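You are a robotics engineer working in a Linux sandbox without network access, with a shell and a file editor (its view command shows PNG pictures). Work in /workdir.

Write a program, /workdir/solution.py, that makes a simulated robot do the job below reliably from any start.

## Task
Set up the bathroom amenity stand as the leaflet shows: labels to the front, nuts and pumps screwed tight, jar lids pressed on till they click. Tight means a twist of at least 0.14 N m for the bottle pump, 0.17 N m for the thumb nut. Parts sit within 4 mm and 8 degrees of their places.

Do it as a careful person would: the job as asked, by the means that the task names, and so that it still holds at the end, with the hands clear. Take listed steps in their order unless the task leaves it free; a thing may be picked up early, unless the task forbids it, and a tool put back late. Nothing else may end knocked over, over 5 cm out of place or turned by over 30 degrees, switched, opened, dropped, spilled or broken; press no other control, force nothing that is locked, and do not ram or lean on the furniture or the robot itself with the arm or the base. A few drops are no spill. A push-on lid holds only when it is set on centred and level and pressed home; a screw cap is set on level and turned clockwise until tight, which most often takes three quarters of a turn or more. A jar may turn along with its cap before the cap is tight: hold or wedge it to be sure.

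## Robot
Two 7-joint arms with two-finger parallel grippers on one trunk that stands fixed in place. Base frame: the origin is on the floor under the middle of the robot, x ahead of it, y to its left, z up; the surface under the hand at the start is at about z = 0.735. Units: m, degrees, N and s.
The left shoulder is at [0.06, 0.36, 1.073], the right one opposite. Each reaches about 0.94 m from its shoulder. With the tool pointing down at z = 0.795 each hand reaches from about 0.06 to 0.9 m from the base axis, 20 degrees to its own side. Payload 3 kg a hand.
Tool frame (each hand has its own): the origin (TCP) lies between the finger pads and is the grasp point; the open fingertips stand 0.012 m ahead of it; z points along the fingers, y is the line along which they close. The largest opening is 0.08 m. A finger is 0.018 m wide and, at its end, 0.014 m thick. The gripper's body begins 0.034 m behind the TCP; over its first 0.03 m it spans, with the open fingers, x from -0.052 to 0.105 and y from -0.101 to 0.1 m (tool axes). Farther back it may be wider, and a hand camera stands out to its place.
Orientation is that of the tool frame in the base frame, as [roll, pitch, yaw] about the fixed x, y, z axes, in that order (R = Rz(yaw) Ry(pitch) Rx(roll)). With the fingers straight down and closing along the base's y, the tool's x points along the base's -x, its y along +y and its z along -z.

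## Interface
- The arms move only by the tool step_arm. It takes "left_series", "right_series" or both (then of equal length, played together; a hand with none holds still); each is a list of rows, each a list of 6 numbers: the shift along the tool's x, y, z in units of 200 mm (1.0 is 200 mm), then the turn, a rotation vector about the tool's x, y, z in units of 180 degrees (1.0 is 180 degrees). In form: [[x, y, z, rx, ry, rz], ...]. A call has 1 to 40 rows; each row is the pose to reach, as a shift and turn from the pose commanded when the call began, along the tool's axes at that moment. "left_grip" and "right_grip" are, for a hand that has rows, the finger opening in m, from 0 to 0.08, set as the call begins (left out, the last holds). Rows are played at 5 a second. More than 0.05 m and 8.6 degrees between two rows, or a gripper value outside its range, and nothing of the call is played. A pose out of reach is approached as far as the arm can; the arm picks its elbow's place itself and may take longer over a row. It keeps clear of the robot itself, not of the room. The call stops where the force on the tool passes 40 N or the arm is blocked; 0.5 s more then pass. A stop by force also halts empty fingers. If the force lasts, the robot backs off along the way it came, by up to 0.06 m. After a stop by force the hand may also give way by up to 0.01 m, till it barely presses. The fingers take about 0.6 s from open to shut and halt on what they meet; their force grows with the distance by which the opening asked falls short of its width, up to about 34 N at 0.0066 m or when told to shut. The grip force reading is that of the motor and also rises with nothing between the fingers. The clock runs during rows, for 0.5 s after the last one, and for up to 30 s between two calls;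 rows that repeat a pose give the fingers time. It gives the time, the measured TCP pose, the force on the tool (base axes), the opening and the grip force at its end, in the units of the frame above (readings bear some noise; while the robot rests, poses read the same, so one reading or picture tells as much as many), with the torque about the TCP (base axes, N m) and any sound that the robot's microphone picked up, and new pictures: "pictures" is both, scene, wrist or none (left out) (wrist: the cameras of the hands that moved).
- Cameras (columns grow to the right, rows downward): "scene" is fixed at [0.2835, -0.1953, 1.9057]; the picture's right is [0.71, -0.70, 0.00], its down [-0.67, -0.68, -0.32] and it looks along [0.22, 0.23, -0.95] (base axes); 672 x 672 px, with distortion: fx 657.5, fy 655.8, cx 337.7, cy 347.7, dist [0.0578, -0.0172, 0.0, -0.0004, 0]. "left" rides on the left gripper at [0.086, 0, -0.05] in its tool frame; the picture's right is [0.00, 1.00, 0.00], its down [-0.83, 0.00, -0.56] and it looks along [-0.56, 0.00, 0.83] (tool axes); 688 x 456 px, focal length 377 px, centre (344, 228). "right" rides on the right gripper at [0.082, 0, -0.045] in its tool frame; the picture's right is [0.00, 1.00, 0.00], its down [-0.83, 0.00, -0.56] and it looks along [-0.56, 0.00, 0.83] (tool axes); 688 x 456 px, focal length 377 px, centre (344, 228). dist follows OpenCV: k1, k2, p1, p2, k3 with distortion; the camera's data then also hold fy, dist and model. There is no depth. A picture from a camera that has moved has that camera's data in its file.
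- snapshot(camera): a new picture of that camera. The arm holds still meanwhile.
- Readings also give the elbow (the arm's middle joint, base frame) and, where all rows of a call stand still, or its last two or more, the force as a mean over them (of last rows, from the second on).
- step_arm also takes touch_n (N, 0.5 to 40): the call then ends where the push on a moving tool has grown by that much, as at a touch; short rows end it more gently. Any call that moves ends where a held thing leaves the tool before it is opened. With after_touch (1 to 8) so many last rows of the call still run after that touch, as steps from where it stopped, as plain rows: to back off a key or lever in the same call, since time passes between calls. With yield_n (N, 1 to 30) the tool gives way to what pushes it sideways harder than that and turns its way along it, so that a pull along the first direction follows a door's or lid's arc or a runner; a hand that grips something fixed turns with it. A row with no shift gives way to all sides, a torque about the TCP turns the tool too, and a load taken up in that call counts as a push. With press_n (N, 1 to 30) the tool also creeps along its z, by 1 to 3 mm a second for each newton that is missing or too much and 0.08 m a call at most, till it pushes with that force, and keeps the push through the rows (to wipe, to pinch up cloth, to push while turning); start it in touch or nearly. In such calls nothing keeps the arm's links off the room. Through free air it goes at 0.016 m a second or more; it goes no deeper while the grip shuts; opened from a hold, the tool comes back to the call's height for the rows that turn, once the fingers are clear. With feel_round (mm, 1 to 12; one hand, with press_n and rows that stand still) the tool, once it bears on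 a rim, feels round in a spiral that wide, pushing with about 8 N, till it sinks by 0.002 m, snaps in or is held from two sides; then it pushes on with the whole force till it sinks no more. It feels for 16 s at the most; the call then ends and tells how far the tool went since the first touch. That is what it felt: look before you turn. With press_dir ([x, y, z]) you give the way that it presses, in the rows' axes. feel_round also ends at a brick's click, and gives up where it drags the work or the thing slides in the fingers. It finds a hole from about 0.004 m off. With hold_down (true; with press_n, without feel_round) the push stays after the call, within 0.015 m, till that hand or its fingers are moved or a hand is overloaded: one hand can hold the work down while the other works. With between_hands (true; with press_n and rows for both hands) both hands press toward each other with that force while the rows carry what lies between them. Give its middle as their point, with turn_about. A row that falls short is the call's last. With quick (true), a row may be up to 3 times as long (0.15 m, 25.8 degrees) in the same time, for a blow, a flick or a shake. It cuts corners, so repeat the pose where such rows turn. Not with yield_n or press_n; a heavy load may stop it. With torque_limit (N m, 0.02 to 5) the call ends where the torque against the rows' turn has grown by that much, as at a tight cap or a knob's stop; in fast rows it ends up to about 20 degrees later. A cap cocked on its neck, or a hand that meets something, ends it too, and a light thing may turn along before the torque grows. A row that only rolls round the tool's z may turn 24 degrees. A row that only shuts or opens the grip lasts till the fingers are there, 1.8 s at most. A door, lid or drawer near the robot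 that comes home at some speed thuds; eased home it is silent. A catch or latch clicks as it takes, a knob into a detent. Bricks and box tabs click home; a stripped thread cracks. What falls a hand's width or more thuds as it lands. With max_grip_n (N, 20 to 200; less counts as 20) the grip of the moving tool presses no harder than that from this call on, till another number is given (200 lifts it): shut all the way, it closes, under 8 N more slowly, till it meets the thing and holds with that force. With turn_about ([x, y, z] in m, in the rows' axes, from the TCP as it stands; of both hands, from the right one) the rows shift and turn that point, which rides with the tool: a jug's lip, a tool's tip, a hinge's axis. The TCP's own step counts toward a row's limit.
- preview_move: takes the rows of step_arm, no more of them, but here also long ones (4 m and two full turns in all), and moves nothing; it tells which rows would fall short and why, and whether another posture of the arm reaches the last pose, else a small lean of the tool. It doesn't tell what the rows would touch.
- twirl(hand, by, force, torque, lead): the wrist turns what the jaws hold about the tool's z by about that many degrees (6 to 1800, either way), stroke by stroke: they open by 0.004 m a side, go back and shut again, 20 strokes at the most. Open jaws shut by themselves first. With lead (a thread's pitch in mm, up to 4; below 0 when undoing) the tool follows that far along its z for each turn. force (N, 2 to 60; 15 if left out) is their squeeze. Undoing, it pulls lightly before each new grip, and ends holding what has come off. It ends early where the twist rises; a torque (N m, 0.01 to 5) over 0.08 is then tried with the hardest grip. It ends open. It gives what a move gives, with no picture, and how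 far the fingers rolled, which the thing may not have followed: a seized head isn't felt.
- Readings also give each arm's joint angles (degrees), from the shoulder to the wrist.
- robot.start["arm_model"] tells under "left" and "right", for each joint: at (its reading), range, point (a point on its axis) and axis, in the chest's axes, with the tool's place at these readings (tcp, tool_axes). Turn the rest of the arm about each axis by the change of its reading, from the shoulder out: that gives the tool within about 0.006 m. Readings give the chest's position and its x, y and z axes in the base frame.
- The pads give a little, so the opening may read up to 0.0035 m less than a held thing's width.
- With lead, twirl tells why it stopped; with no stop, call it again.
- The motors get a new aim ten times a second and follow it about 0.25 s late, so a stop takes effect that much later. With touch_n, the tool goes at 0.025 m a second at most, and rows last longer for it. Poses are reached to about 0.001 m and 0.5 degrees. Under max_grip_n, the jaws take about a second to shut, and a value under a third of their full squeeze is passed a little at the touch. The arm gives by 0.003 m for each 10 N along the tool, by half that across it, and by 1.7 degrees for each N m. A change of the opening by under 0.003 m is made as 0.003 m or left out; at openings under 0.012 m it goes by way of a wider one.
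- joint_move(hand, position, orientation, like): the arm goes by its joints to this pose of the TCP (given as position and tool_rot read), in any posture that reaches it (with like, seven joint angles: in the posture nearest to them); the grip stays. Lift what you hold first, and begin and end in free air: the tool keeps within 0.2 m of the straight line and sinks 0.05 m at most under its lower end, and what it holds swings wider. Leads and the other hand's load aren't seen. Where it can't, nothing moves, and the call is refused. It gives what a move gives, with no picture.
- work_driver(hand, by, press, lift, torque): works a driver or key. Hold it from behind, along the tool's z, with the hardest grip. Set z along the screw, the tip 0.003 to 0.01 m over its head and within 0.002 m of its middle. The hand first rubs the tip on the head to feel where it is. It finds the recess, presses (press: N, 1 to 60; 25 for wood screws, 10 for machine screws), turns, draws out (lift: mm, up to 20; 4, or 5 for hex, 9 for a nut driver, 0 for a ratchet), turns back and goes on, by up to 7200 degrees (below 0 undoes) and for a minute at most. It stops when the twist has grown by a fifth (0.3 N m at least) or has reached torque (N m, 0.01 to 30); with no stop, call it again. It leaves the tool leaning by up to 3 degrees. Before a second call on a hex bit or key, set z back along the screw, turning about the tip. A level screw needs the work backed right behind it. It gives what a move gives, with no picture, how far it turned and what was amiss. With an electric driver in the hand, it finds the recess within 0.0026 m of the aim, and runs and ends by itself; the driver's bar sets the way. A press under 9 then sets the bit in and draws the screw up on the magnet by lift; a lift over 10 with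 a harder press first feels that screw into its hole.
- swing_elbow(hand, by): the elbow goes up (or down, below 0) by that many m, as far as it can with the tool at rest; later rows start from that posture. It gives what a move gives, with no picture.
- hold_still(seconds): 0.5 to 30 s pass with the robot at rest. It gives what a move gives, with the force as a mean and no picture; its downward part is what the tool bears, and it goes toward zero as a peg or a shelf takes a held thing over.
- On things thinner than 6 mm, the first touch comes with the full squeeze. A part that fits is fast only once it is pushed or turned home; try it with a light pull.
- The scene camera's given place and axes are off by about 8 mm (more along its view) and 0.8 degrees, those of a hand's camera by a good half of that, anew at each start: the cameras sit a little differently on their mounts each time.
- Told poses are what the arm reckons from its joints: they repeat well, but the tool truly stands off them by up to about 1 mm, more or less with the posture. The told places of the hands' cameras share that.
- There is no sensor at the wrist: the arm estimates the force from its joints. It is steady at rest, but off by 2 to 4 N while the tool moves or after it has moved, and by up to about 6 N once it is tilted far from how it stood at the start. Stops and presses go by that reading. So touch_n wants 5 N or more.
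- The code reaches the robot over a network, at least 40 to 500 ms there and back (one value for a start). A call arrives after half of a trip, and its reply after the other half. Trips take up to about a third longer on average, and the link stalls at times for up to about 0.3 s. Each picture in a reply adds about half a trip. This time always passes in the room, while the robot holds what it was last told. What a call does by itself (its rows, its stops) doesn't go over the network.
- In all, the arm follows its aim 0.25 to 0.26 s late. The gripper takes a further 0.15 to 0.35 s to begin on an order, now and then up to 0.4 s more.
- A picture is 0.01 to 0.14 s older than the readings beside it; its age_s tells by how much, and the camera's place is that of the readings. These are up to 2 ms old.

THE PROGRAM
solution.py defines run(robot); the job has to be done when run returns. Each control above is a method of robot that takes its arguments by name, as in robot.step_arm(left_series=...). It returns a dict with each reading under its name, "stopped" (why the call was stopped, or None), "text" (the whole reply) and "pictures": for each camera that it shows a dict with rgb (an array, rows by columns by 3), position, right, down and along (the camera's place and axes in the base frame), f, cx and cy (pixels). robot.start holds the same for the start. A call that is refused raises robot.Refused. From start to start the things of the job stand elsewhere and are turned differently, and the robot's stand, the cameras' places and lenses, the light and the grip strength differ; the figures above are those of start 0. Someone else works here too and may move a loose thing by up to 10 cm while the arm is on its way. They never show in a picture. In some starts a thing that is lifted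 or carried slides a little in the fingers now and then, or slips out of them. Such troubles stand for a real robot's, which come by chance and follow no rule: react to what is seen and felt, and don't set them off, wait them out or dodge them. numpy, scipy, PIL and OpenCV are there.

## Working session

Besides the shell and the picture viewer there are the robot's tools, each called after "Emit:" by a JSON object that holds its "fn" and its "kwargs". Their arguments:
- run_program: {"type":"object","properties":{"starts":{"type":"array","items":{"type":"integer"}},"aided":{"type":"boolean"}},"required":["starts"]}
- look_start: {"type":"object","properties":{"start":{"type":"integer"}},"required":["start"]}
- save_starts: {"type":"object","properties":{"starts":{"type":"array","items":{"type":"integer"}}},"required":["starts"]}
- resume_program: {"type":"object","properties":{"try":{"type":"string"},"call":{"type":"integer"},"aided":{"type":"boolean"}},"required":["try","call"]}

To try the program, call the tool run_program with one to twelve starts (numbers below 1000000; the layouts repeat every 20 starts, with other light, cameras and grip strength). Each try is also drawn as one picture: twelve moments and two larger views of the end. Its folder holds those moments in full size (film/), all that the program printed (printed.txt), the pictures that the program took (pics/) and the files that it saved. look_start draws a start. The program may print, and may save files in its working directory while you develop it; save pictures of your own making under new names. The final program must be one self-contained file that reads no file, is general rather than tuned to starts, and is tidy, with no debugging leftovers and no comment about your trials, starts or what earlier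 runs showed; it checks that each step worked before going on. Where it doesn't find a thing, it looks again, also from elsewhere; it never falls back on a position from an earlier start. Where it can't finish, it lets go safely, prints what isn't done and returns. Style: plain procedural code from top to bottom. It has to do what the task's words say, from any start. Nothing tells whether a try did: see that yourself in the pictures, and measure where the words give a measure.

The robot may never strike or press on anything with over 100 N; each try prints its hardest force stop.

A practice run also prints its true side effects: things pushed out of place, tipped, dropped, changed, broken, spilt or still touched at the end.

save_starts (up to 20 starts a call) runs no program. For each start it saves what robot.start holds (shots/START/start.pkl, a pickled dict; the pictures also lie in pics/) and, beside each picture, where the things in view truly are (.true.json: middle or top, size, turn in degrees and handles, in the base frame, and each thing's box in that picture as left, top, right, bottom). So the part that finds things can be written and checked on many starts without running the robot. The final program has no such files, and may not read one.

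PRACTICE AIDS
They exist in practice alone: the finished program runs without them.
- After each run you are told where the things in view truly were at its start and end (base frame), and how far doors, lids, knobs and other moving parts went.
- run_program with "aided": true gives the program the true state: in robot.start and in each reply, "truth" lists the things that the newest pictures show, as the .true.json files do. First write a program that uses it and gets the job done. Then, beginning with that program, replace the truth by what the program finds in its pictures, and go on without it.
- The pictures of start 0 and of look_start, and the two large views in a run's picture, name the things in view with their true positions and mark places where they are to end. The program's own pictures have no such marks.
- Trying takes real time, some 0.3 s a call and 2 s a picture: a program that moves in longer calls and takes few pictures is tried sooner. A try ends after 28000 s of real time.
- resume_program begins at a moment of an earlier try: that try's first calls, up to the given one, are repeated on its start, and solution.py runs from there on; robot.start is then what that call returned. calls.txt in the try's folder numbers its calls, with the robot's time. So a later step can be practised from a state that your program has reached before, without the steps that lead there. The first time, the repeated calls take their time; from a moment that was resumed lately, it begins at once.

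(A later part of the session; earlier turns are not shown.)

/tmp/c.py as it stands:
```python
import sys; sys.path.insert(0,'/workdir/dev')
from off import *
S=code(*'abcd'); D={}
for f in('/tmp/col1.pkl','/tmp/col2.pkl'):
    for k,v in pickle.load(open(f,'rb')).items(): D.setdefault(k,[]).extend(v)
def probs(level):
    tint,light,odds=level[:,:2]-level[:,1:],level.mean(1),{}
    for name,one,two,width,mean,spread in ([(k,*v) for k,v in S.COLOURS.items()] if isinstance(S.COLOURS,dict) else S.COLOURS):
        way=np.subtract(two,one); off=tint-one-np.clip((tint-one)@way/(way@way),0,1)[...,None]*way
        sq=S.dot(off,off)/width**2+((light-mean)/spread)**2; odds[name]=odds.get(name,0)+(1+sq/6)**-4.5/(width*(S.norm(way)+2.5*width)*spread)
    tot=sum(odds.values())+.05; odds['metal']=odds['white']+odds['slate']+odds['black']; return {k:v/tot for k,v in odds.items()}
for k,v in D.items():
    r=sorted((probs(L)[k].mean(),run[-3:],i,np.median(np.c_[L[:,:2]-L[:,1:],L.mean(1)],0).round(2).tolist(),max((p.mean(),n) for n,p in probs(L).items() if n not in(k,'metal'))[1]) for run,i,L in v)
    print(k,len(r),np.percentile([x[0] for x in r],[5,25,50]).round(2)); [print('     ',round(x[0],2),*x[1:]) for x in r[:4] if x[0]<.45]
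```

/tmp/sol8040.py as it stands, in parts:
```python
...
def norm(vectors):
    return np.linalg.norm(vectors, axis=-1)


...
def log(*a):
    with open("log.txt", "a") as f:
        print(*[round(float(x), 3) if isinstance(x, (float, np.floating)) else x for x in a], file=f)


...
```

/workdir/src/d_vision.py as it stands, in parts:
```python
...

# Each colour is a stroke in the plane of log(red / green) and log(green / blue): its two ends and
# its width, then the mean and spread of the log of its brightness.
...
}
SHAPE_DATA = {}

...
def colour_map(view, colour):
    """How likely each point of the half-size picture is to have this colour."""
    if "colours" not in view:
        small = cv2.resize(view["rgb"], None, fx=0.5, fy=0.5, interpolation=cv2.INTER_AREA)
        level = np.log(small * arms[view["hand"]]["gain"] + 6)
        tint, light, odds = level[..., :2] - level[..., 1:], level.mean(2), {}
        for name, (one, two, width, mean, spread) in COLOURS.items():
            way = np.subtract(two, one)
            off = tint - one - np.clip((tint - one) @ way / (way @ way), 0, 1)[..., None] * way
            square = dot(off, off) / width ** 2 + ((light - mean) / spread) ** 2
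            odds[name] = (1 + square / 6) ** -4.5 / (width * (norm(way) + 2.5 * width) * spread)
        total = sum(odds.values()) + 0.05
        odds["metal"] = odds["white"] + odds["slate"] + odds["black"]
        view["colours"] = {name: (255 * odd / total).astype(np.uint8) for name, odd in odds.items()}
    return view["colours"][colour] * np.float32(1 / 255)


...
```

```bash
cd /workdir; cat src/c_camera.py src/e_plan.py
```

```text
# ---------------------------------------------------------------- cameras


def take_view(hand):
    """The picture of the last reply, with what is needed to measure in it."""
    picture = link["reply"]["pictures"][hand]
    axes = Rotation.from_matrix(np.c_[picture["right"], picture["down"], picture["along"]]).as_matrix()
    view = dict(hand=hand, told=frame(axes, 1000 * np.array(picture["position"])),
                tool=told_pose(hand), width=opening(hand), focal=picture["f"],
                centre=np.array([picture["cx"], picture["cy"]]) - 0.5)
    view["load"] = (arms[hand]["holds"], arms[hand]["grip"])
    view["rgb"] = cv2.GaussianBlur(np.asarray(picture["rgb"], np.float32), (0, 0), 0.7)
    log_view(view, picture)  # DEV
    return view


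def camera_pose(view):
    arm = arms[view["hand"]]
    return inv(arm["stand"]) @ view["told"] @ arm["mount"]


def pixels(view, points):
    """Where points that are given in the camera's frame show in the picture."""
    return view["centre"] + view["focal"] * points[..., :2] / np.maximum(points[..., 2:], 5.0)


def in_picture(view, spots):
    return (np.abs(spots - view["centre"]) < view["centre"] - 5).all(-1)


def sample(image, spots):
    flat = spots.reshape(-1, spots.shape[-2], 2).astype(np.float32)
    values = cv2.remap(image, flat, None, cv2.INTER_LINEAR, borderMode=cv2.BORDER_REPLICATE)
    return values.reshape(spots.shape[:-1] + image.shape[2:])


def profiles(image, spots, normals, reach):
    """The colours across an edge, half a pixel apart, and their offsets from each spot."""
    offsets = np.arange(-reach - 1, reach + 1.01, 0.5)
    line = spots[:, None] + offsets[:, None] * normals[:, None]
    along = (normals[:, ::-1] * [1, -1])[:, None]
    return offsets[1:-1], sum(sample(image, line + k * along) for k in (-1, 0, 1)) / 3


def slopes(profile):
    return profile[:, 2:] - profile[:, :-2]


def peaks(offsets, response):
    """Offset and height of the highest point of each row."""
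    top, rows = np.clip(response.argmax(1), 1, len(offsets) - 2), np.arange(len(response))
    before, height, after = (response[rows, top + k] for k in (-1, 0, 1))
    fine = 0.5 * (before - after) / np.minimum(before - 2 * height + after, -1e-9)
    return offsets[top] + 0.5 * np.clip(fine, -1, 1), height


def hidden(points, eye, blocks):
    """Tells for each point whether a block stands between it and the eye."""
    inverse, half, corner = blocks
    size = (half - 0.15 * corner[:, None] * [1, 1, 0])[:, None]
    start = moved(inverse, points + 2.5 * unit(eye - points))
    way = moved(inverse, eye[None]) - start
    way[np.abs(way) < 1e-9] = 1e-9
    low, high = (-size - start) / way, (size - start) / way
    enter, leave = np.minimum(low, high).max(-1), np.maximum(low, high).min(-1)
    return (np.maximum(enter, 0) < np.minimum(leave, 1)).any(0)


def screens(view, name=None):
    """What can hide the named thing in the view, as a bundle that begins with the tops."""
    tool, half = inv(arms[view["hand"]]["stand"]) @ view["tool"], view["width"] / 2
    blocks = [block(-depth, depth, side * (half - 0.5), side * (half + thick), z0, z1, place=tool)
              for side in (1, -1) for depth, thick, z0, z1 in ((10, 15, -10, 13.5), (14, 27, -40, -10))]
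    held, grip = view["load"]
    if held not in (None, name):
        blocks += blocks_of(held, tool @ inv(grip))
    return bundle(TOPS + FIXTURES + WALLS[:1] + blocks + part_blocks([name, held]))


def above_tops(blocks):
    return [part[len(TOPS):] for part in blocks]


def viewpoints(target, distance):
    """Tool poses from which the hand's camera looks at the target."""
    turns = np.array([pose(yaw=yaw, pitch=lean) @ DOWN
                      for yaw in range(0, 360, 20) for lean in (0, 20, -18, -34)])
    return shifted(turns, target - turns[:, :3, :3] @ (LENS + distance * LENS_AXIS))


def look(hand, target, distance, earlier=(), name=None, toward=np.zeros(3)):
    """Takes a picture of the target, or the named thing there, from another side than before.

    toward is a way in which the camera should face.
    """
    tools = np.vstack([viewpoints(target, distance), viewpoints(target, distance + 70)])
    eyes, here = moved(tools, LENS[None])[:, 0], tool_pose(hand)
    cost = 0.5 * strain(hand, tools) + np.repeat([0, 0.8], len(tools) // 2) \
        + np.abs(posture(hand, tools)["roll"] - roll_of(hand)) / 200 + norm(tools[:, :3, 3] - here[:3, 3]) / 500
    cost -= 8 * unit(target - eyes) @ toward
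    for view in earlier:
        apart = angle(eyes - target, camera_pose(view)[:3, 3] - target)
        cost += 4 * np.maximum(1 - apart / 55, 0) ** 2
    blocks, body = obstacles(hand, more=[block(-400, 500, -700, 700, -100, 115)]), hand_points(80)
    if name:
        screen = bundle(FIXTURES + WALLS[:1] + part_blocks([name]))
        probes = target + np.mgrid[-1:2, -1:2, 0:2].reshape(3, -1).T * [15, 15, 10]
        cost += [4 * hidden(probes, eye, screen).mean() for eye in eyes]
    for index in np.argsort(cost):
        if np.isfinite(cost[index]) and gaps(hand, tools[index], body, blocks).min() > 15 \
                and route(hand, tools[index], 80):
            travel(hand, tools[index], 80, picture=True)
            return take_view(hand)
    raise RuntimeError(f"the {hand} hand can't look there")


# ---------------------------------------------------------------- finding the stand


def spot_stand(view):
    """Rough pose of the stand in the base frame, from the pattern of its light pockets."""
    grey = np.log(cv2.GaussianBlur(view["rgb"].mean(2), (0, 0), 1.5) + 10)
    probes = np.array([[(x + i * (a + 5), y + j * (b + 5), SLAB)
                        for i, j in ((0, 0), (1, 0), (-1, 0), (0, 1), (0, -1))]
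                       for x, y, a, b, _ in POCKETS]).reshape(-1, 3)
    origins = np.mgrid[400:850:4.0, -350:350:4.0, 735:736].reshape(3, -1).T
    best = (-np.inf, None)
    for yaw in range(-20, 21, 2):
        spots = pixels(view, moved(inv(view["told"]), origins[:, None] + moved(pose(yaw=yaw), probes)))
        light = sample(grey, spots).reshape(len(origins), -1, 5)
        contrast = np.clip(light[..., :1] - light[..., 1:], -0.6, 0.6).mean((1, 2))
        contrast *= in_picture(view, spots).mean(1)
        if contrast.max() > best[0]:
            best = (contrast.max(), pose(*origins[contrast.argmax()], yaw))
    log("stand contrast", best[0], as_step(best[1]))  # DEV
    return best[1] if best[0] > 0.3 else None


def stand_edges(view, reach):
    """Edges of the slab and its empty pockets: their points, and where and how they run in the view."""
    camera = camera_pose(view)
    eye, found = camera[:3, 3], []
    density = int(np.clip((240 / (eye[2] - SLAB)) ** 2, 1, 6))
    feet = [thing["pose"][:3, 3] for name, thing in things.items()
            if thing["pose"] is not None and name != view["load"][0]]
    empty = [pocket for pocket in POCKETS if all(norm(foot - [*pocket[:2], FLOOR]) > 25 for foot in feet)]
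    for x, y, a, b, corner in empty + [SLAB_OUTLINE]:
        if corner:
            rim = ring(SLAB, a, count=32)
            outward = unit(rim * [1, 1, 0])
        else:
            steps = np.linspace(-0.85, 0.85, density * (8 if a < 50 else 20))
            sides = [(sign, t) for sign in (1, -1) for t in steps]
            square = np.array(sides + [side[::-1] for side in sides])
            rim = np.c_[square * [a, b], np.full(len(square), SLAB)]
            outward = np.c_[np.trunc(square), np.zeros(len(square))]
        rim = rim + [x, y, 0]
        far = dot(eye - rim, outward) < 0
        if a < 50:
            rim[far, 2] = FLOOR
            opposite = np.where(far, SLAB, FLOOR)
            crossing = rim + (eye - rim) * ((opposite - rim[:, 2]) / (eye[2] - rim[:, 2]))[:, None]
            usable = distances(bundle([block(x - a, x + a, y - b, y + b, 0, 60, corner)]), crossing)[0] < -0.3
        else:
            usable = far
        found.append(np.c_[rim, outward, np.full(len(rim), -1 if a < 50 else 1)][usable])
    found = np.vstack(found)
    points, outward, sign = found[:, :3], found[:, 3:6], found[:, 6:]
    spots, ahead, beyond = (pixels(view, moved(inv(camera), points + 0.1 * way))
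                            for way in (0, np.cross(UP, outward), outward))
    normals = unit(ahead - spots)[:, ::-1] * [1, -1]
    normals *= np.sign(dot(beyond - spots, normals))[:, None]
    offsets, colours = profiles(view["rgb"], spots, normals, reach)
    offset, height = peaks(offsets, slopes(colours).mean(2) * sign)
    good = (height > 4) & in_picture(view, spots) & ~hidden(points, eye, above_tops(screens(view)))
    return points[good], (spots + offset[:, None] * normals)[good], normals[good]


def calibrate(hand, views, reaches):
    """Fits the stand's pose and the camera's seat on this hand; tells the typical miss in pixels."""
    arm = arms[hand]
    for reach in reaches:
        edges, stand = [stand_edges(view, reach) for view in views], arm["stand"]

        def misses(change):
            place, mount = stand @ nudge(change[:6]), nudge(change[6:])
            return np.concatenate([
                dot(pixels(view, moved(inv(view["told"] @ mount) @ place, points)) - spots, normals)
                for view, (points, spots, normals) in zip(views, edges)])

        def doubts(change):
            level = (stand @ nudge(change[:6]))[:2, 2]
            return np.r_[change[6:] / [5, 5, 8, 0.4, 0.4, 0.4], 400 * level, 30 * change[2]]

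        best = np.r_[np.zeros(6), as_step(arm["mount"])]
        for scale in (reach, reach / 3, reach / 5):
            weight = 1 / np.hypot(misses(best), scale)
            best = least_squares(lambda change: np.r_[weight * misses(change), doubts(change)], best,
                                 method="lm").x
        arm["stand"], arm["mount"] = stand @ nudge(best[:6]), nudge(best[6:])
    log("calibrated", hand, as_step(arm["stand"]), as_step(arm["mount"]), np.median(np.abs(misses(best))))  # DEV
    return np.median(np.abs(misses(best)))


def balance_white(hand, views):
    """Sets the gains under which the pockets' floors have their known shade."""
    floors, shades = np.array([(x, y, (FLOOR + SLAB) / 2) for x, y, *_ in POCKETS]), []
    for view in views:
        camera = camera_pose(view)
        spots = pixels(view, moved(inv(camera), floors))
        shown = in_picture(view, spots) & ~hidden(floors, camera[:3, 3], above_tops(screens(view)))
        shades.append(sample(view["rgb"], spots)[shown])
    shades = np.vstack(shades)
    lit = shades[shades.sum(1) > np.median(shades.sum(1))]
    arms[hand]["gain"] = (np.array([176, 175, 161]) / np.median(lit, 0)).astype(np.float32)
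    log("gain", arms[hand]["gain"])  # DEV


def find_stand():
    """Finds the stand from above."""
    for hand, x, y in (("left", 450, 50), ("right", 450, -50), ("left", 380, 150), ("right", 380, -150)):
        home, goal = tool_pose(hand), pose(x, y, 1110) @ DOWN
        follow(hand, between(home, goal) + [goal] * 2, picture=True)
        stand = spot_stand(take_view(hand))
        if stand is not None:
            arms[hand].update(stand=stand, resting=False)
            arms[other(hand)]["stand"] = stand
            return hand
        follow(hand, between(goal, home))
    raise RuntimeError("the stand isn't to be seen")


def measure_stand(hand):
    """Calibrates this hand's camera on the stand's pockets, seen from all sides; gives the views."""
    side, views = 1 if hand == "left" else -1, []
    for x, y in ((0, 110), (0, 10), (-20, 120), (20, 60), (0, -30)):
        views.append(look(hand, np.array([x, y * side, SLAB]), 260, views))
    if calibrate(hand, views, (20, 16, 12, 8, 5, 3, 2, 2)) > 0.4:
        raise RuntimeError("the stand's pockets can't be measured")
    balance_white(hand, views)
    return views


def feel_height(hand, views):
    """Touches the bare middle of the stand and corrects the calibration by what is felt."""
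    above = pose(0, 90 if hand == "left" else -10, SLAB + 32) @ DOWN
    travel(hand, shifted(above, 70 * UP), 0)
    follow(hand, between(tool_pose(hand), above, 20) + [above] * 2)
    if follow(hand, between(above, shifted(above, -36 * UP), 1.3), touch_n=6):
        rise = tool_pose(hand)[2, 3] - SLAB - 14
        log("height", rise)  # DEV
        if abs(rise) > 0.7:
            arms[hand]["stand"] = shifted(arms[hand]["stand"], rise * UP)
            calibrate(hand, views, (12, 6, 3, 2))
    follow(hand, between(tool_pose(hand), shifted(above, 70 * UP), 20))


def find_leaflet(views):
    """Shrinks the room that is kept free for the leaflet to where its light margin shows."""
    edge = [(y, 0, 0, -1) for y in range(-200, 201, 40)] \
        + [(213 * side, z, side, 0) for side in (1, -1) for z in (15, 30, 45, 60)]
    probes = np.array([(0, y + step * right, z + step * up) for y, z, right, up in edge for step in (-4, 6)])
    origins = np.mgrid[200:330:4.0, -200:200:5.0, 0:1].reshape(3, -1).T
    best = (0.3, None)
    for yaw in range(-14, 15, 2):
        total, count = 0.0, 6.0
        for view in views:
            points = origins[:, None] + moved(pose(yaw=yaw, pitch=30), probes)
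            spots = pixels(view, moved(inv(camera_pose(view)), points))
            light, shown = np.log(sample(view["rgb"][..., 0], spots) + 10), in_picture(view, spots)[:, ::2]
            total += dot(np.clip(light[:, ::2] - light[:, 1::2], -0.6, 0.6), shown)
            count += shown.sum(1)
        if (total / count).max() > best[0]:
            best = ((total / count).max(), pose(*origins[(total / count).argmax()], yaw, 30))
    log("leaflet", best[0], None if best[1] is None else as_step(best[1]))  # DEV
    if best[1] is not None:
        WALLS[3] = block(-4, 150, -220, 220, -100, 310, place=best[1])

# ---------------------------------------------------------------- planning

NO_MOVE = dict(cost=np.inf)
LEANS = dict(nut=2, lid=2, pump=70, sign=70)
OUTPOSTS = np.vstack([PALM[ConvexHull(PALM).vertices], PALM[::25], CUFF[ConvexHull(CUFF).vertices]])


def way_out(tool):
    """The way by which open fingers come to a thing and leave it: upward, between the jaws."""
    return unit(UP - tool[:3, 1] * tool[2, 1])


def way_up(tool):
    """Poses on the way from a thing up into free air."""
    return [shifted(tool, back * way_out(tool) + rise * UP)
            for back, rise in ((0, 0), (15, 0), (35, 0), (60, 0), (60, 45), (60, 100))]


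def room_cost(hand, name, place, grip, width):
    """What the lack of room round the thing costs for this grip, and the opening to use there."""
    tool, own = place @ grip, blocks_of(name, place)
    key = (hand, width, tuple(np.round(tool[:3].ravel() + 0.001, 2)))
    if key not in link["rooms"]:
        blocks, best = obstacles(hand, [name], own), (np.inf, 0)
        for slack, cost in ((2.5, 0.9), (5, 0.3), (9, 0.0)):
            wide, room = min(width + 2 * slack, 80), np.inf
            for step in way_up(tool):
                room = np.minimum(room, gaps(hand, step, hand_points(wide), blocks))
                if room.min() < -1:
                    break
            if room.min() > -1:
                tight = max(8 - room[len(TOPS):-len(own)].min(), 0) / 5 + 2 * max(-room.min(), 0)
                best = min(best, (cost + tight, wide))
            elif room[:-len(own)].min() < -1:
                break
        link["rooms"][key] = best
    return link["rooms"][key]


def reach_cost(hand, tools):
    """The strain at these poses and above them, with a surcharge near poses that have failed."""
    cost = np.maximum(strain(hand, tools), strain(hand, shifted(tools, 80 * UP)))
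    for failed in arms[hand]["failed"]:
        apart = norm(tools[:, :3, 3] - failed[:3, 3]) / 120 + norm(tools[:, :3, 0] - failed[:3, 0]) \
            + 2 * norm(tools[:, :3, 2] - failed[:3, 2])
        cost = cost + 2 * np.maximum(1 - apart, 0)
    return cost


def overhang(tools, widths):
    """How far the hand would reach below the table's top at these poses."""
    ups, across = tools[:, 2, :3], np.abs(tools[:, 2, 1])
    fingers = (np.c_[ups[:, 0], -across, ups[:, 2]] @ FINGER.T).min(1) - across * (widths / 2 + 5) - 1
    return np.maximum(-tools[:, 2, 3] - np.minimum(fingers, (ups @ OUTPOSTS.T).min(1) - 2.5), 0)


def headroom(hand, name, tools):
    """A quick and rather hopeful measure of the room round the arm at these poses."""
    points, room = np.hstack([moved(tools, OUTPOSTS), arm_balls(hand, tools)]), np.full(len(tools), 99.0)
    needs = np.r_[np.full(len(OUTPOSTS), 2), BALL_RADII]
    for piece in TOPS + FIXTURES + WALLS + part_blocks([name]):
        near = (distances(bundle([piece]), tools[:, :3, 3])[0] < 250) & (room > -10)
        clear = distances(bundle([piece]), points[near].reshape(-1, 3)).reshape(-1, len(needs)) - needs
        room[near] = np.minimum(room[near], clear.min(1))
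    return room


def best_put(hand, name, grip, width, targets, limit=9.0):
    """The cheapest of the target poses for a thing that is held by this grip."""
    rise = overhang(targets[:1] @ grip, width)[0]
    targets = shifted(targets, rise * UP)
    best, costs = NO_MOVE, reach_cost(hand, targets @ grip) + (rise / 4) ** 2
    for index in np.argsort(costs):
        if costs[index] >= min(limit, best["cost"] - 0.05):
            break
        cost, wide = room_cost(hand, name, targets[index], grip, width)
        if costs[index] + cost < min(limit, best["cost"]):
            best = dict(cost=costs[index] + cost, target=targets[index], release=wide)
    return best


def usual_grips(kind):
    """A kind's grips as arrays: as taken and as held, the width, how much wider it is met, and the cost."""
    holds, widths, prices = (np.array(column) for column in zip(*KINDS[kind]["grips"]))
    return holds, holds, widths, 0 * widths, prices


def tip_grips(kind, place, rows, changes):
    """Usual grips that are shifted, leant, tipped and turned by fractions of the most that is allowed."""
    _, holds, widths, _, prices = (column[rows] for column in usual_grips(kind))
    slide, back, lean, tip, turn = (changes * [7, 6, 6, 28, 35]).T
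    middle, naught = middle_of(kind, place), 0 * slide
    held = holds @ nudge(np.c_[slide, naught, back, naught, lean, naught])
    tools, height = place @ held, middle[2] - lowest(kind, place)
    across = unit(tools[:, :3, 1] * [1, 1, 0])
    pivots = frame(np.stack([np.cross(across, UP), across, 0 * across + UP], -1),
                   tools[:, :3, 3] * [1, 1, 0] + middle * UP)
    taken = inv(place) @ pivots @ nudge(np.c_[naught, naught, naught, tip, naught, turn]) @ inv(pivots) @ tools
    tips = tools[:, 2, 3] + 12.5 * tools[:, 2, 2] - 4 * np.abs(tools[:, 2, 0])
    bite = middle[2] + height - tips - widths / 2 * np.abs(np.sin(np.radians(tip)))
    prices = prices + tip ** 2 / 200 + (turn * shape_data(kind)["size"] / 1400) ** 2 + slide ** 2 / 100 \
        + norm(pivots[:, :3, 3] - middle) * np.abs(turn) / 400 + np.maximum(min(12, height + 1) - bite, 0) ** 2 / 6
    return taken, held, widths, widths * (np.abs(tip) / 100 + np.abs(turn) / 100), prices


def askew_grips(name, place):
    """Grips that gain room or reach by meeting the thing askew; it comes square to the jaws as they shut."""
    kind, random, own = things[name]["kind"], np.random.default_rng(2), blocks_of(name, place)
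    _, holds, widths, _, _ = usual = usual_grips(kind)
    tools, found = place @ holds, [[column[:0] for column in usual]]
    level = np.flatnonzero((np.abs(tools[:, 2, 1]) < 0.3) & (tools[:, 2, 2] < -0.6) & (widths > 10))
    alike = tools[level, :3, 1] @ tools[level[:1], :3, 1].sum(0) > 0

    def shortage(hand, tool, width, blocks):
        room = np.min([gaps(hand, step, hand_points(width), blocks) for step in way_up(tool)[::2]], 0)
        return max(8 - room[len(TOPS):-len(own)].min(), 0) / 4 + 2 * max(1 - room.min(), 0)

    for hand, rows in itertools.product(arms, (level[alike], level[~alike])):
        blocks, rows = obstacles(hand, [name], own), np.repeat(rows, 12000 // max(len(rows), 1))
        changes = random.uniform(-1, 1, (len(rows), 5))
        for step in (0.25, 0.15, 0.08, 0.04, 0):
            if not len(rows):
                break
            table = tip_grips(kind, place, rows, changes)
            tools, wides = place @ table[0], np.minimum(table[2] + table[3] + 5, 80)
            costs = table[4] + reach_cost(hand, tools) + overhang(tools, wides - 10)
            able = np.flatnonzero(costs < 16)
            hopes = costs[able] - 2 * np.minimum(headroom(hand, name, tools[able]), 2)
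            able = able[np.argsort(hopes)[:min((hopes < 12).sum(), 240)]]
            costs = costs[able] + [shortage(hand, tools[k], wides[k], blocks) for k in able]
            best = able[np.argsort(costs)[:16]]
            found.append([column[best] for column in table])
            rows, changes = np.repeat(rows[best], 12), np.repeat(changes[best], 12, 0)
            changes = np.clip(changes + step * random.normal(size=changes.shape), -1, 1)
    return [np.concatenate(column) for column in zip(*found)]


def best_move(name, place, targets, lean=180, askew=False, limit=9.0):
    """The cheapest hand, grip and target for bringing the thing from its place to one of the targets.

    lean limits the tool's slant at the target.
    """
    taken, held, widths, spreads, prices = askew_grips(name, place) if askew else usual_grips(things[name]["kind"])
    hands, best, ends = list(arms), dict(cost=limit), targets[0] @ held
    slant = angle(ends[:, :3, 2], -UP)
    costs = np.array([prices + reach_cost(hand, place @ taken) for hand in hands])
    bounds = costs + np.where(slant < lean, lean_cost(slant), np.inf) + (overhang(ends, widths) / 4) ** 2
    for hand, bound in zip(hands, bounds):
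        able = np.flatnonzero(bound < limit)
        bound[able[headroom(hand, name, place @ taken[able]) < -1]] = np.inf
    for side, index in zip(*np.unravel_index(np.argsort(bounds, axis=None)[:3000], bounds.shape)):
        if bounds[side, index] >= best["cost"] - 0.1:
            break
        hand, grip, width, cost = hands[side], held[index], widths[index], costs[side, index]
        if cost + reach_cost(hand, targets @ grip).min() < best["cost"]:
            room, wide = room_cost(hand, name, place, taken[index], width + spreads[index])
            ending = best_put(hand, name, grip, width, targets, best["cost"] - cost - room)
            if ending is not NO_MOVE:
                best = dict(ending, cost=cost + room + ending["cost"], hand=hand, taken=taken[index], grip=grip,
                            width=width, spread=spreads[index], wide=wide, targets=targets)
    return best if "hand" in best else NO_MOVE


def seats(name):
    """The poses in which the part can be set into its place."""
    kind = things[name]["kind"]
    seat = shifted(things[name]["goal"], SEATS[kind][0] * UP)
    return np.array([seat @ pose(yaw=yaw) for yaw in KINDS[kind]["yaws"]])


def free_places(name, attitude):
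    """Poses in which the thing, tipped like attitude, can be set down on free table before the arms.

    A lying thing is so turned that a leaning hand can come at it from its top end, to stand it up.
    """
    kind, middle = things[name]["kind"], inv(arms["left"]["stand"])[1, 3]
    blocks, skin = bundle(TOPS[1:] + part_blocks([name])), shell(KINDS[kind]["blocks"], 15)
    lying, yaws = abs(attitude[2, 2]) < 0.7, (0, 180) if kind == "bar" else ROUND[::2]
    heading = attitude[:2, 2 if lying else 0]
    centred = pose(yaw=-np.degrees(np.arctan2(heading[1], heading[0]))) @ frame(attitude[:3, :3], 0)
    centred = shifted(centred, -middle_of(kind, centred) * [1, 1, 0] - lowest(kind, centred) * UP)
    turns, found = np.array([pose(yaw=yaw) for yaw in yaws]), []
    leant = turns[:, None] @ pose(z=20, pitch=40) @ np.array([DOWN, DOWN @ pose(yaw=180)])
    for hand, side in (("left", 1), ("right", -1)):
        spots = []
        for x, y, _ in patch((-170, -205, -240, -280), side * np.arange(20, 301, 40), 0):
            places = shifted(turns @ centred, [x, middle + y, 0])
            if lying:
                places = places[strain(hand, shifted(leant, [x, middle + y, 0])).min(1) < 3.3]
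            room = distances(blocks, moved(places, skin).reshape(-1, 3)).min(1, initial=999)
            if len(places) and room.min() > 12:
                crowd = np.maximum(80 - room[2:], 0).sum() / 60 \
                    + max(400 - norm((shoulder_of(hand) - places[0, :3, 3])[:2]), 0) / 50
                spots.append((abs(y) / 150 + abs(x + 175) / 100 + crowd, len(spots), places))
        found += [places for _, _, places in sorted(spots)[:3]]
    if not found:
        raise RuntimeError("no free room on the table")
    return np.vstack(found)


def stations(name, place):
    """Where a thing can be set down on its way: a price, the poses, their depth and if it is taken askew.

    First come its holders or its foot, on to which it may tip; then its side; then the way it lies now.
    """
    kind, up = things[name]["kind"], place[2, :3]
    if kind in ("pump", "sign"):
        others = bundle(part_blocks([name]))
        free = [holder @ pose(yaw=yaw) for holder in HOLDERS[kind] for yaw in ROUND[::2 if kind == "pump" else 12]
                if distances(others, holder[None, :3, 3]).min() > 5]
        yield 0, np.array(free), SEATS[kind][1] + 3.5 * (kind == "sign"), False
    else:
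        aslant = unit(up * [1, 1, 0] + 0.01 * AHEAD)
        for tilt in (0, 6, 12, 18, 24):
            if tilt == 0 or tilt <= KINDS[kind]["settle"] and up[2] < 0.7:
                yield tilt / 8, free_places(name, tipped(UP + np.tan(np.radians(tilt)) * aslant)), 0, False
    if up[2] < -0.5:
        for dip in (0, 0.2):
            for yaw in SQUARE[:1 if is_round(kind) else 4]:
                yield 3 + 8 * dip, free_places(name, tipped(pose(yaw=yaw)[:3, 0] - dip * UP)), 0, False
    if up[2] < 0.7 or kind not in ("pump", "sign"):
        flat = levelled(kind, place, 50)
        targets = free_places(name, place if flat is None else flat)
        if up[2] < 0.7:
            yield 5, targets, 0, False
        if up[2] < 0.7 or not is_round(kind):
            yield 6 if up[2] < 0.7 else 2.5, targets, 12, True


def plan_move(name, park=False):
    """The next move for a part: into its place if that can be done well, else to a station on the way."""
    link["rooms"], thing = {}, things[name]
    kind, place, detour = thing["kind"], thing["pose"], None
    move = NO_MOVE if park else best_move(name, place, seats(name), LEANS.get(kind, 36), limit=12)
    move = dict(move, final=True, depth=SEATS[kind][1])
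    for price, targets, depth, askew in stations(name, place) if move["cost"] > 3 else []:
        if detour is None:
            onward = best_move(name, targets[0], seats(name), LEANS.get(kind, 36))["cost"]
            detour = 1 + 1.5 * thing["moves"] + min(onward, 9)
        price += detour + 1.5 * thing["moves"] * (price > 4)
        if price + 1 < move["cost"]:
            relay = best_move(name, place, targets, askew=askew, limit=min(move["cost"] - price, 18))
            if relay is not NO_MOVE:
                move = dict(relay, cost=price + relay["cost"], final=False, depth=depth)
    if not np.isfinite(move["cost"]):
        raise RuntimeError("no grip has room")
    log("plan", name, move["hand"], "final" if move["final"] else "relay", move["cost"], "grip", as_step(move["grip"] @ DOWN), "askew", as_step(inv(move["grip"]) @ move["taken"])[3:], move["width"], move["wide"], move["release"], "to", as_step(move["target"]))  # DEV
    return move
```

```bash
cd /workdir/dev; ls -la /tmp/col*.pkl; OMP_NUM_THREADS=1 python /tmp/c.py
```

```text
-rw-r--r-- 1 agent agent 1147572 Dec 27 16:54 /tmp/col.pkl
-rw-r--r-- 1 agent agent  252991 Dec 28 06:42 /tmp/col1.pkl
-rw-r--r-- 1 agent agent  345294 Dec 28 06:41 /tmp/col2.pkl
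metal 65 [0.73 0.86 0.92]
orange 45 [0.5  0.79 0.83]
      0.16 130 39 [0.46000000834465027, 1.1200000047683716, 4.659999847412109] brass
      0.35 136 40 [0.49000000953674316, 1.1699999570846558, 4.590000152587891] brass
green 41 [0.74 0.84 0.89]
purple 40 [0.9  0.92 0.94]
brass 125 [0.64 0.75 0.83]
black 179 [0.35 0.51 0.72]
      0.21 141 91 [0.009999999776482582, 0.03999999910593033, 3.880000114440918] slate
      0.25 154 91 [-0.009999999776482582, 0.029999999329447746, 3.8299999237060547] slate
      0.26 135 93 [-0.029999999329447746, 0.03999999910593033, 3.8399999141693115] slate
      0.29 136 107 [-0.009999999776482582, 0.03999999910593033, 3.6600000858306885] slate
teal 39 [0.84 0.89 0.91]
      0.14 135 105 [0.10000000149011612, 0.3499999940395355, 4.340000152587891] wood
blue 32 [0.55 0.7  0.86]
pink 32 [0.63 0.82 0.88]
tan 89 [0.42 0.68 0.79]
      0.28 130 178 [0.25999999046325684, 0.550000011920929, 4.599999904632568] wood
      0.37 139 119 [0.30000001192092896, 0.550000011920929, 4.590000152587891] wood
      0.4 123 121 [0.3400000035762787, 0.5299999713897705, 4.389999866485596] wood
      0.41 122 136 [0.3400000035762787, 0.5400000214576721, 4.440000057220459] wood
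white 102 [0.38 0.49 0.58]
      0.23 112 335 [-0.019999999552965164, 0.07999999821186066, 3.940000057220459] slate
      0.32 112 331 [-0.0, 0.10000000149011612, 3.940000057220459] slate
      0.33 122 153 [0.009999999776482582, 0.10999999940395355, 3.930000066757202] black
      0.35 112 328 [-0.009999999776482582, 0.09000000357627869, 4.320000171661377] slate
yellow 42 [0.91 0.96 0.97]
```

```bash
cd /workdir/dev; cat > /tmp/e1.py <<'EOF'
import sys; sys.path.insert(0,'/workdir/dev'); from ed import *
import re
s=open('/workdir/src/d_vision.py').read()
i=s.index('# Each colour is a stroke'); j=s.index('SHAPE_DATA = {}')
s=s[:i]+'''# Colours as strokes in the plane of log(red / green) and log(green / blue): the two ends and the
# width of each, then the mean and spread of the log of its brightness.
COLOURS = [
    ("white", (0.0, 0.07), (0.08, 0.19), 0.04, 4.85, 0.35),
    ("black", (-0.02, 0.0), (0.12, 0.25), 0.07, 3.05, 0.35),
    ("orange", (0.56, 0.75), (0.72, 1.25), 0.08, 3.9, 0.5),
    ("orange", (0.47, 1.0), (0.5, 1.25), 0.06, 4.6, 0.22),
    ("green", (-0.2, 0.55), (-0.8, 0.48), 0.09, 3.8, 0.5),
    ("purple", (0.33, -0.15), (0.34, -0.6), 0.08, 4.0, 0.5),
    ("blue", (-0.15, -0.16), (-0.36, -0.28), 0.06, 4.2, 0.4),
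    ("pink", (0.47, 0.03), (0.53, 0.22), 0.07, 4.3, 0.4),
    ("teal", (-0.3, 0.13), (-1.05, 0.02), 0.08, 3.8, 0.45),
    ("brass", (0.25, 1.1), (0.45, 1.6), 0.12, 4.0, 0.55),
    ("tan", (0.31, 0.6), (0.45, 0.8), 0.06, 4.5, 0.45),
    ("yellow", (0.09, 0.65), (0.18, 0.97), 0.05, 4.55, 0.45),
    ("wood", (0.13, 0.33), (0.26, 0.52), 0.04, 4.6, 0.5),
    ("table", (-0.1, -0.01), (-0.19, -0.08), 0.035, 4.6, 0.45),
    ("slate", (-0.07, 0.0), (-0.01, 0.05), 0.035, 4.2, 0.45),
]
'''+s[j:]
open('/workdir/src/d_vision.py','w').write(s)
sub('d','for name, (one, two, width, mean, spread) in COLOURS.items():','for name, one, two, width, mean, spread in COLOURS:')
sub('d','''            odds[name] = (1 + square / 6) ** -4.5 / (width * (norm(way) + 2.5 * width) * spread)
''','''            extent = width * (norm(way) + 2.5 * width) * spread
            odds[name] = odds.get(name, 0) + (1 + square / 6) ** -4.5 / extent
''')
EOF
python /tmp/e1.py; OMP_NUM_THREADS=1 python /tmp/c.py | cut -c1-120
```

```text
metal 65 [0.73 0.86 0.92]
orange 45 [0.68 0.78 0.82]
green 41 [0.74 0.84 0.89]
purple 40 [0.9  0.92 0.94]
brass 125 [0.61 0.73 0.81]
black 179 [0.35 0.5  0.72]
      0.21 141 91 [0.009999999776482582, 0.03999999910593033, 3.880000114440918] slate
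      0.25 154 91 [-0.009999999776482582, 0.029999999329447746, 3.8299999237060547] slate
      0.26 135 93 [-0.029999999329447746, 0.03999999910593033, 3.8399999141693115] slate
      0.29 136 107 [-0.009999999776482582, 0.03999999910593033, 3.6600000858306885] slate
teal 39 [0.84 0.89 0.91]
      0.14 135 105 [0.10000000149011612, 0.3499999940395355, 4.340000152587891] wood
blue 32 [0.55 0.7  0.86]
pink 32 [0.63 0.82 0.88]
tan 89 [0.58 0.76 0.83]
      0.35 130 178 [0.25999999046325684, 0.550000011920929, 4.599999904632568] wood
white 102 [0.38 0.49 0.58]
      0.23 112 335 [-0.019999999552965164, 0.07999999821186066, 3.940000057220459] slate
      0.32 112 331 [-0.0, 0.10000000149011612, 3.940000057220459] slate
      0.33 122 153 [0.009999999776482582, 0.10999999940395355, 3.930000066757202] black
      0.35 112 328 [-0.009999999776482582, 0.09000000357627869, 4.320000171661377] slate
yellow 42 [0.92 0.96 0.97]
```

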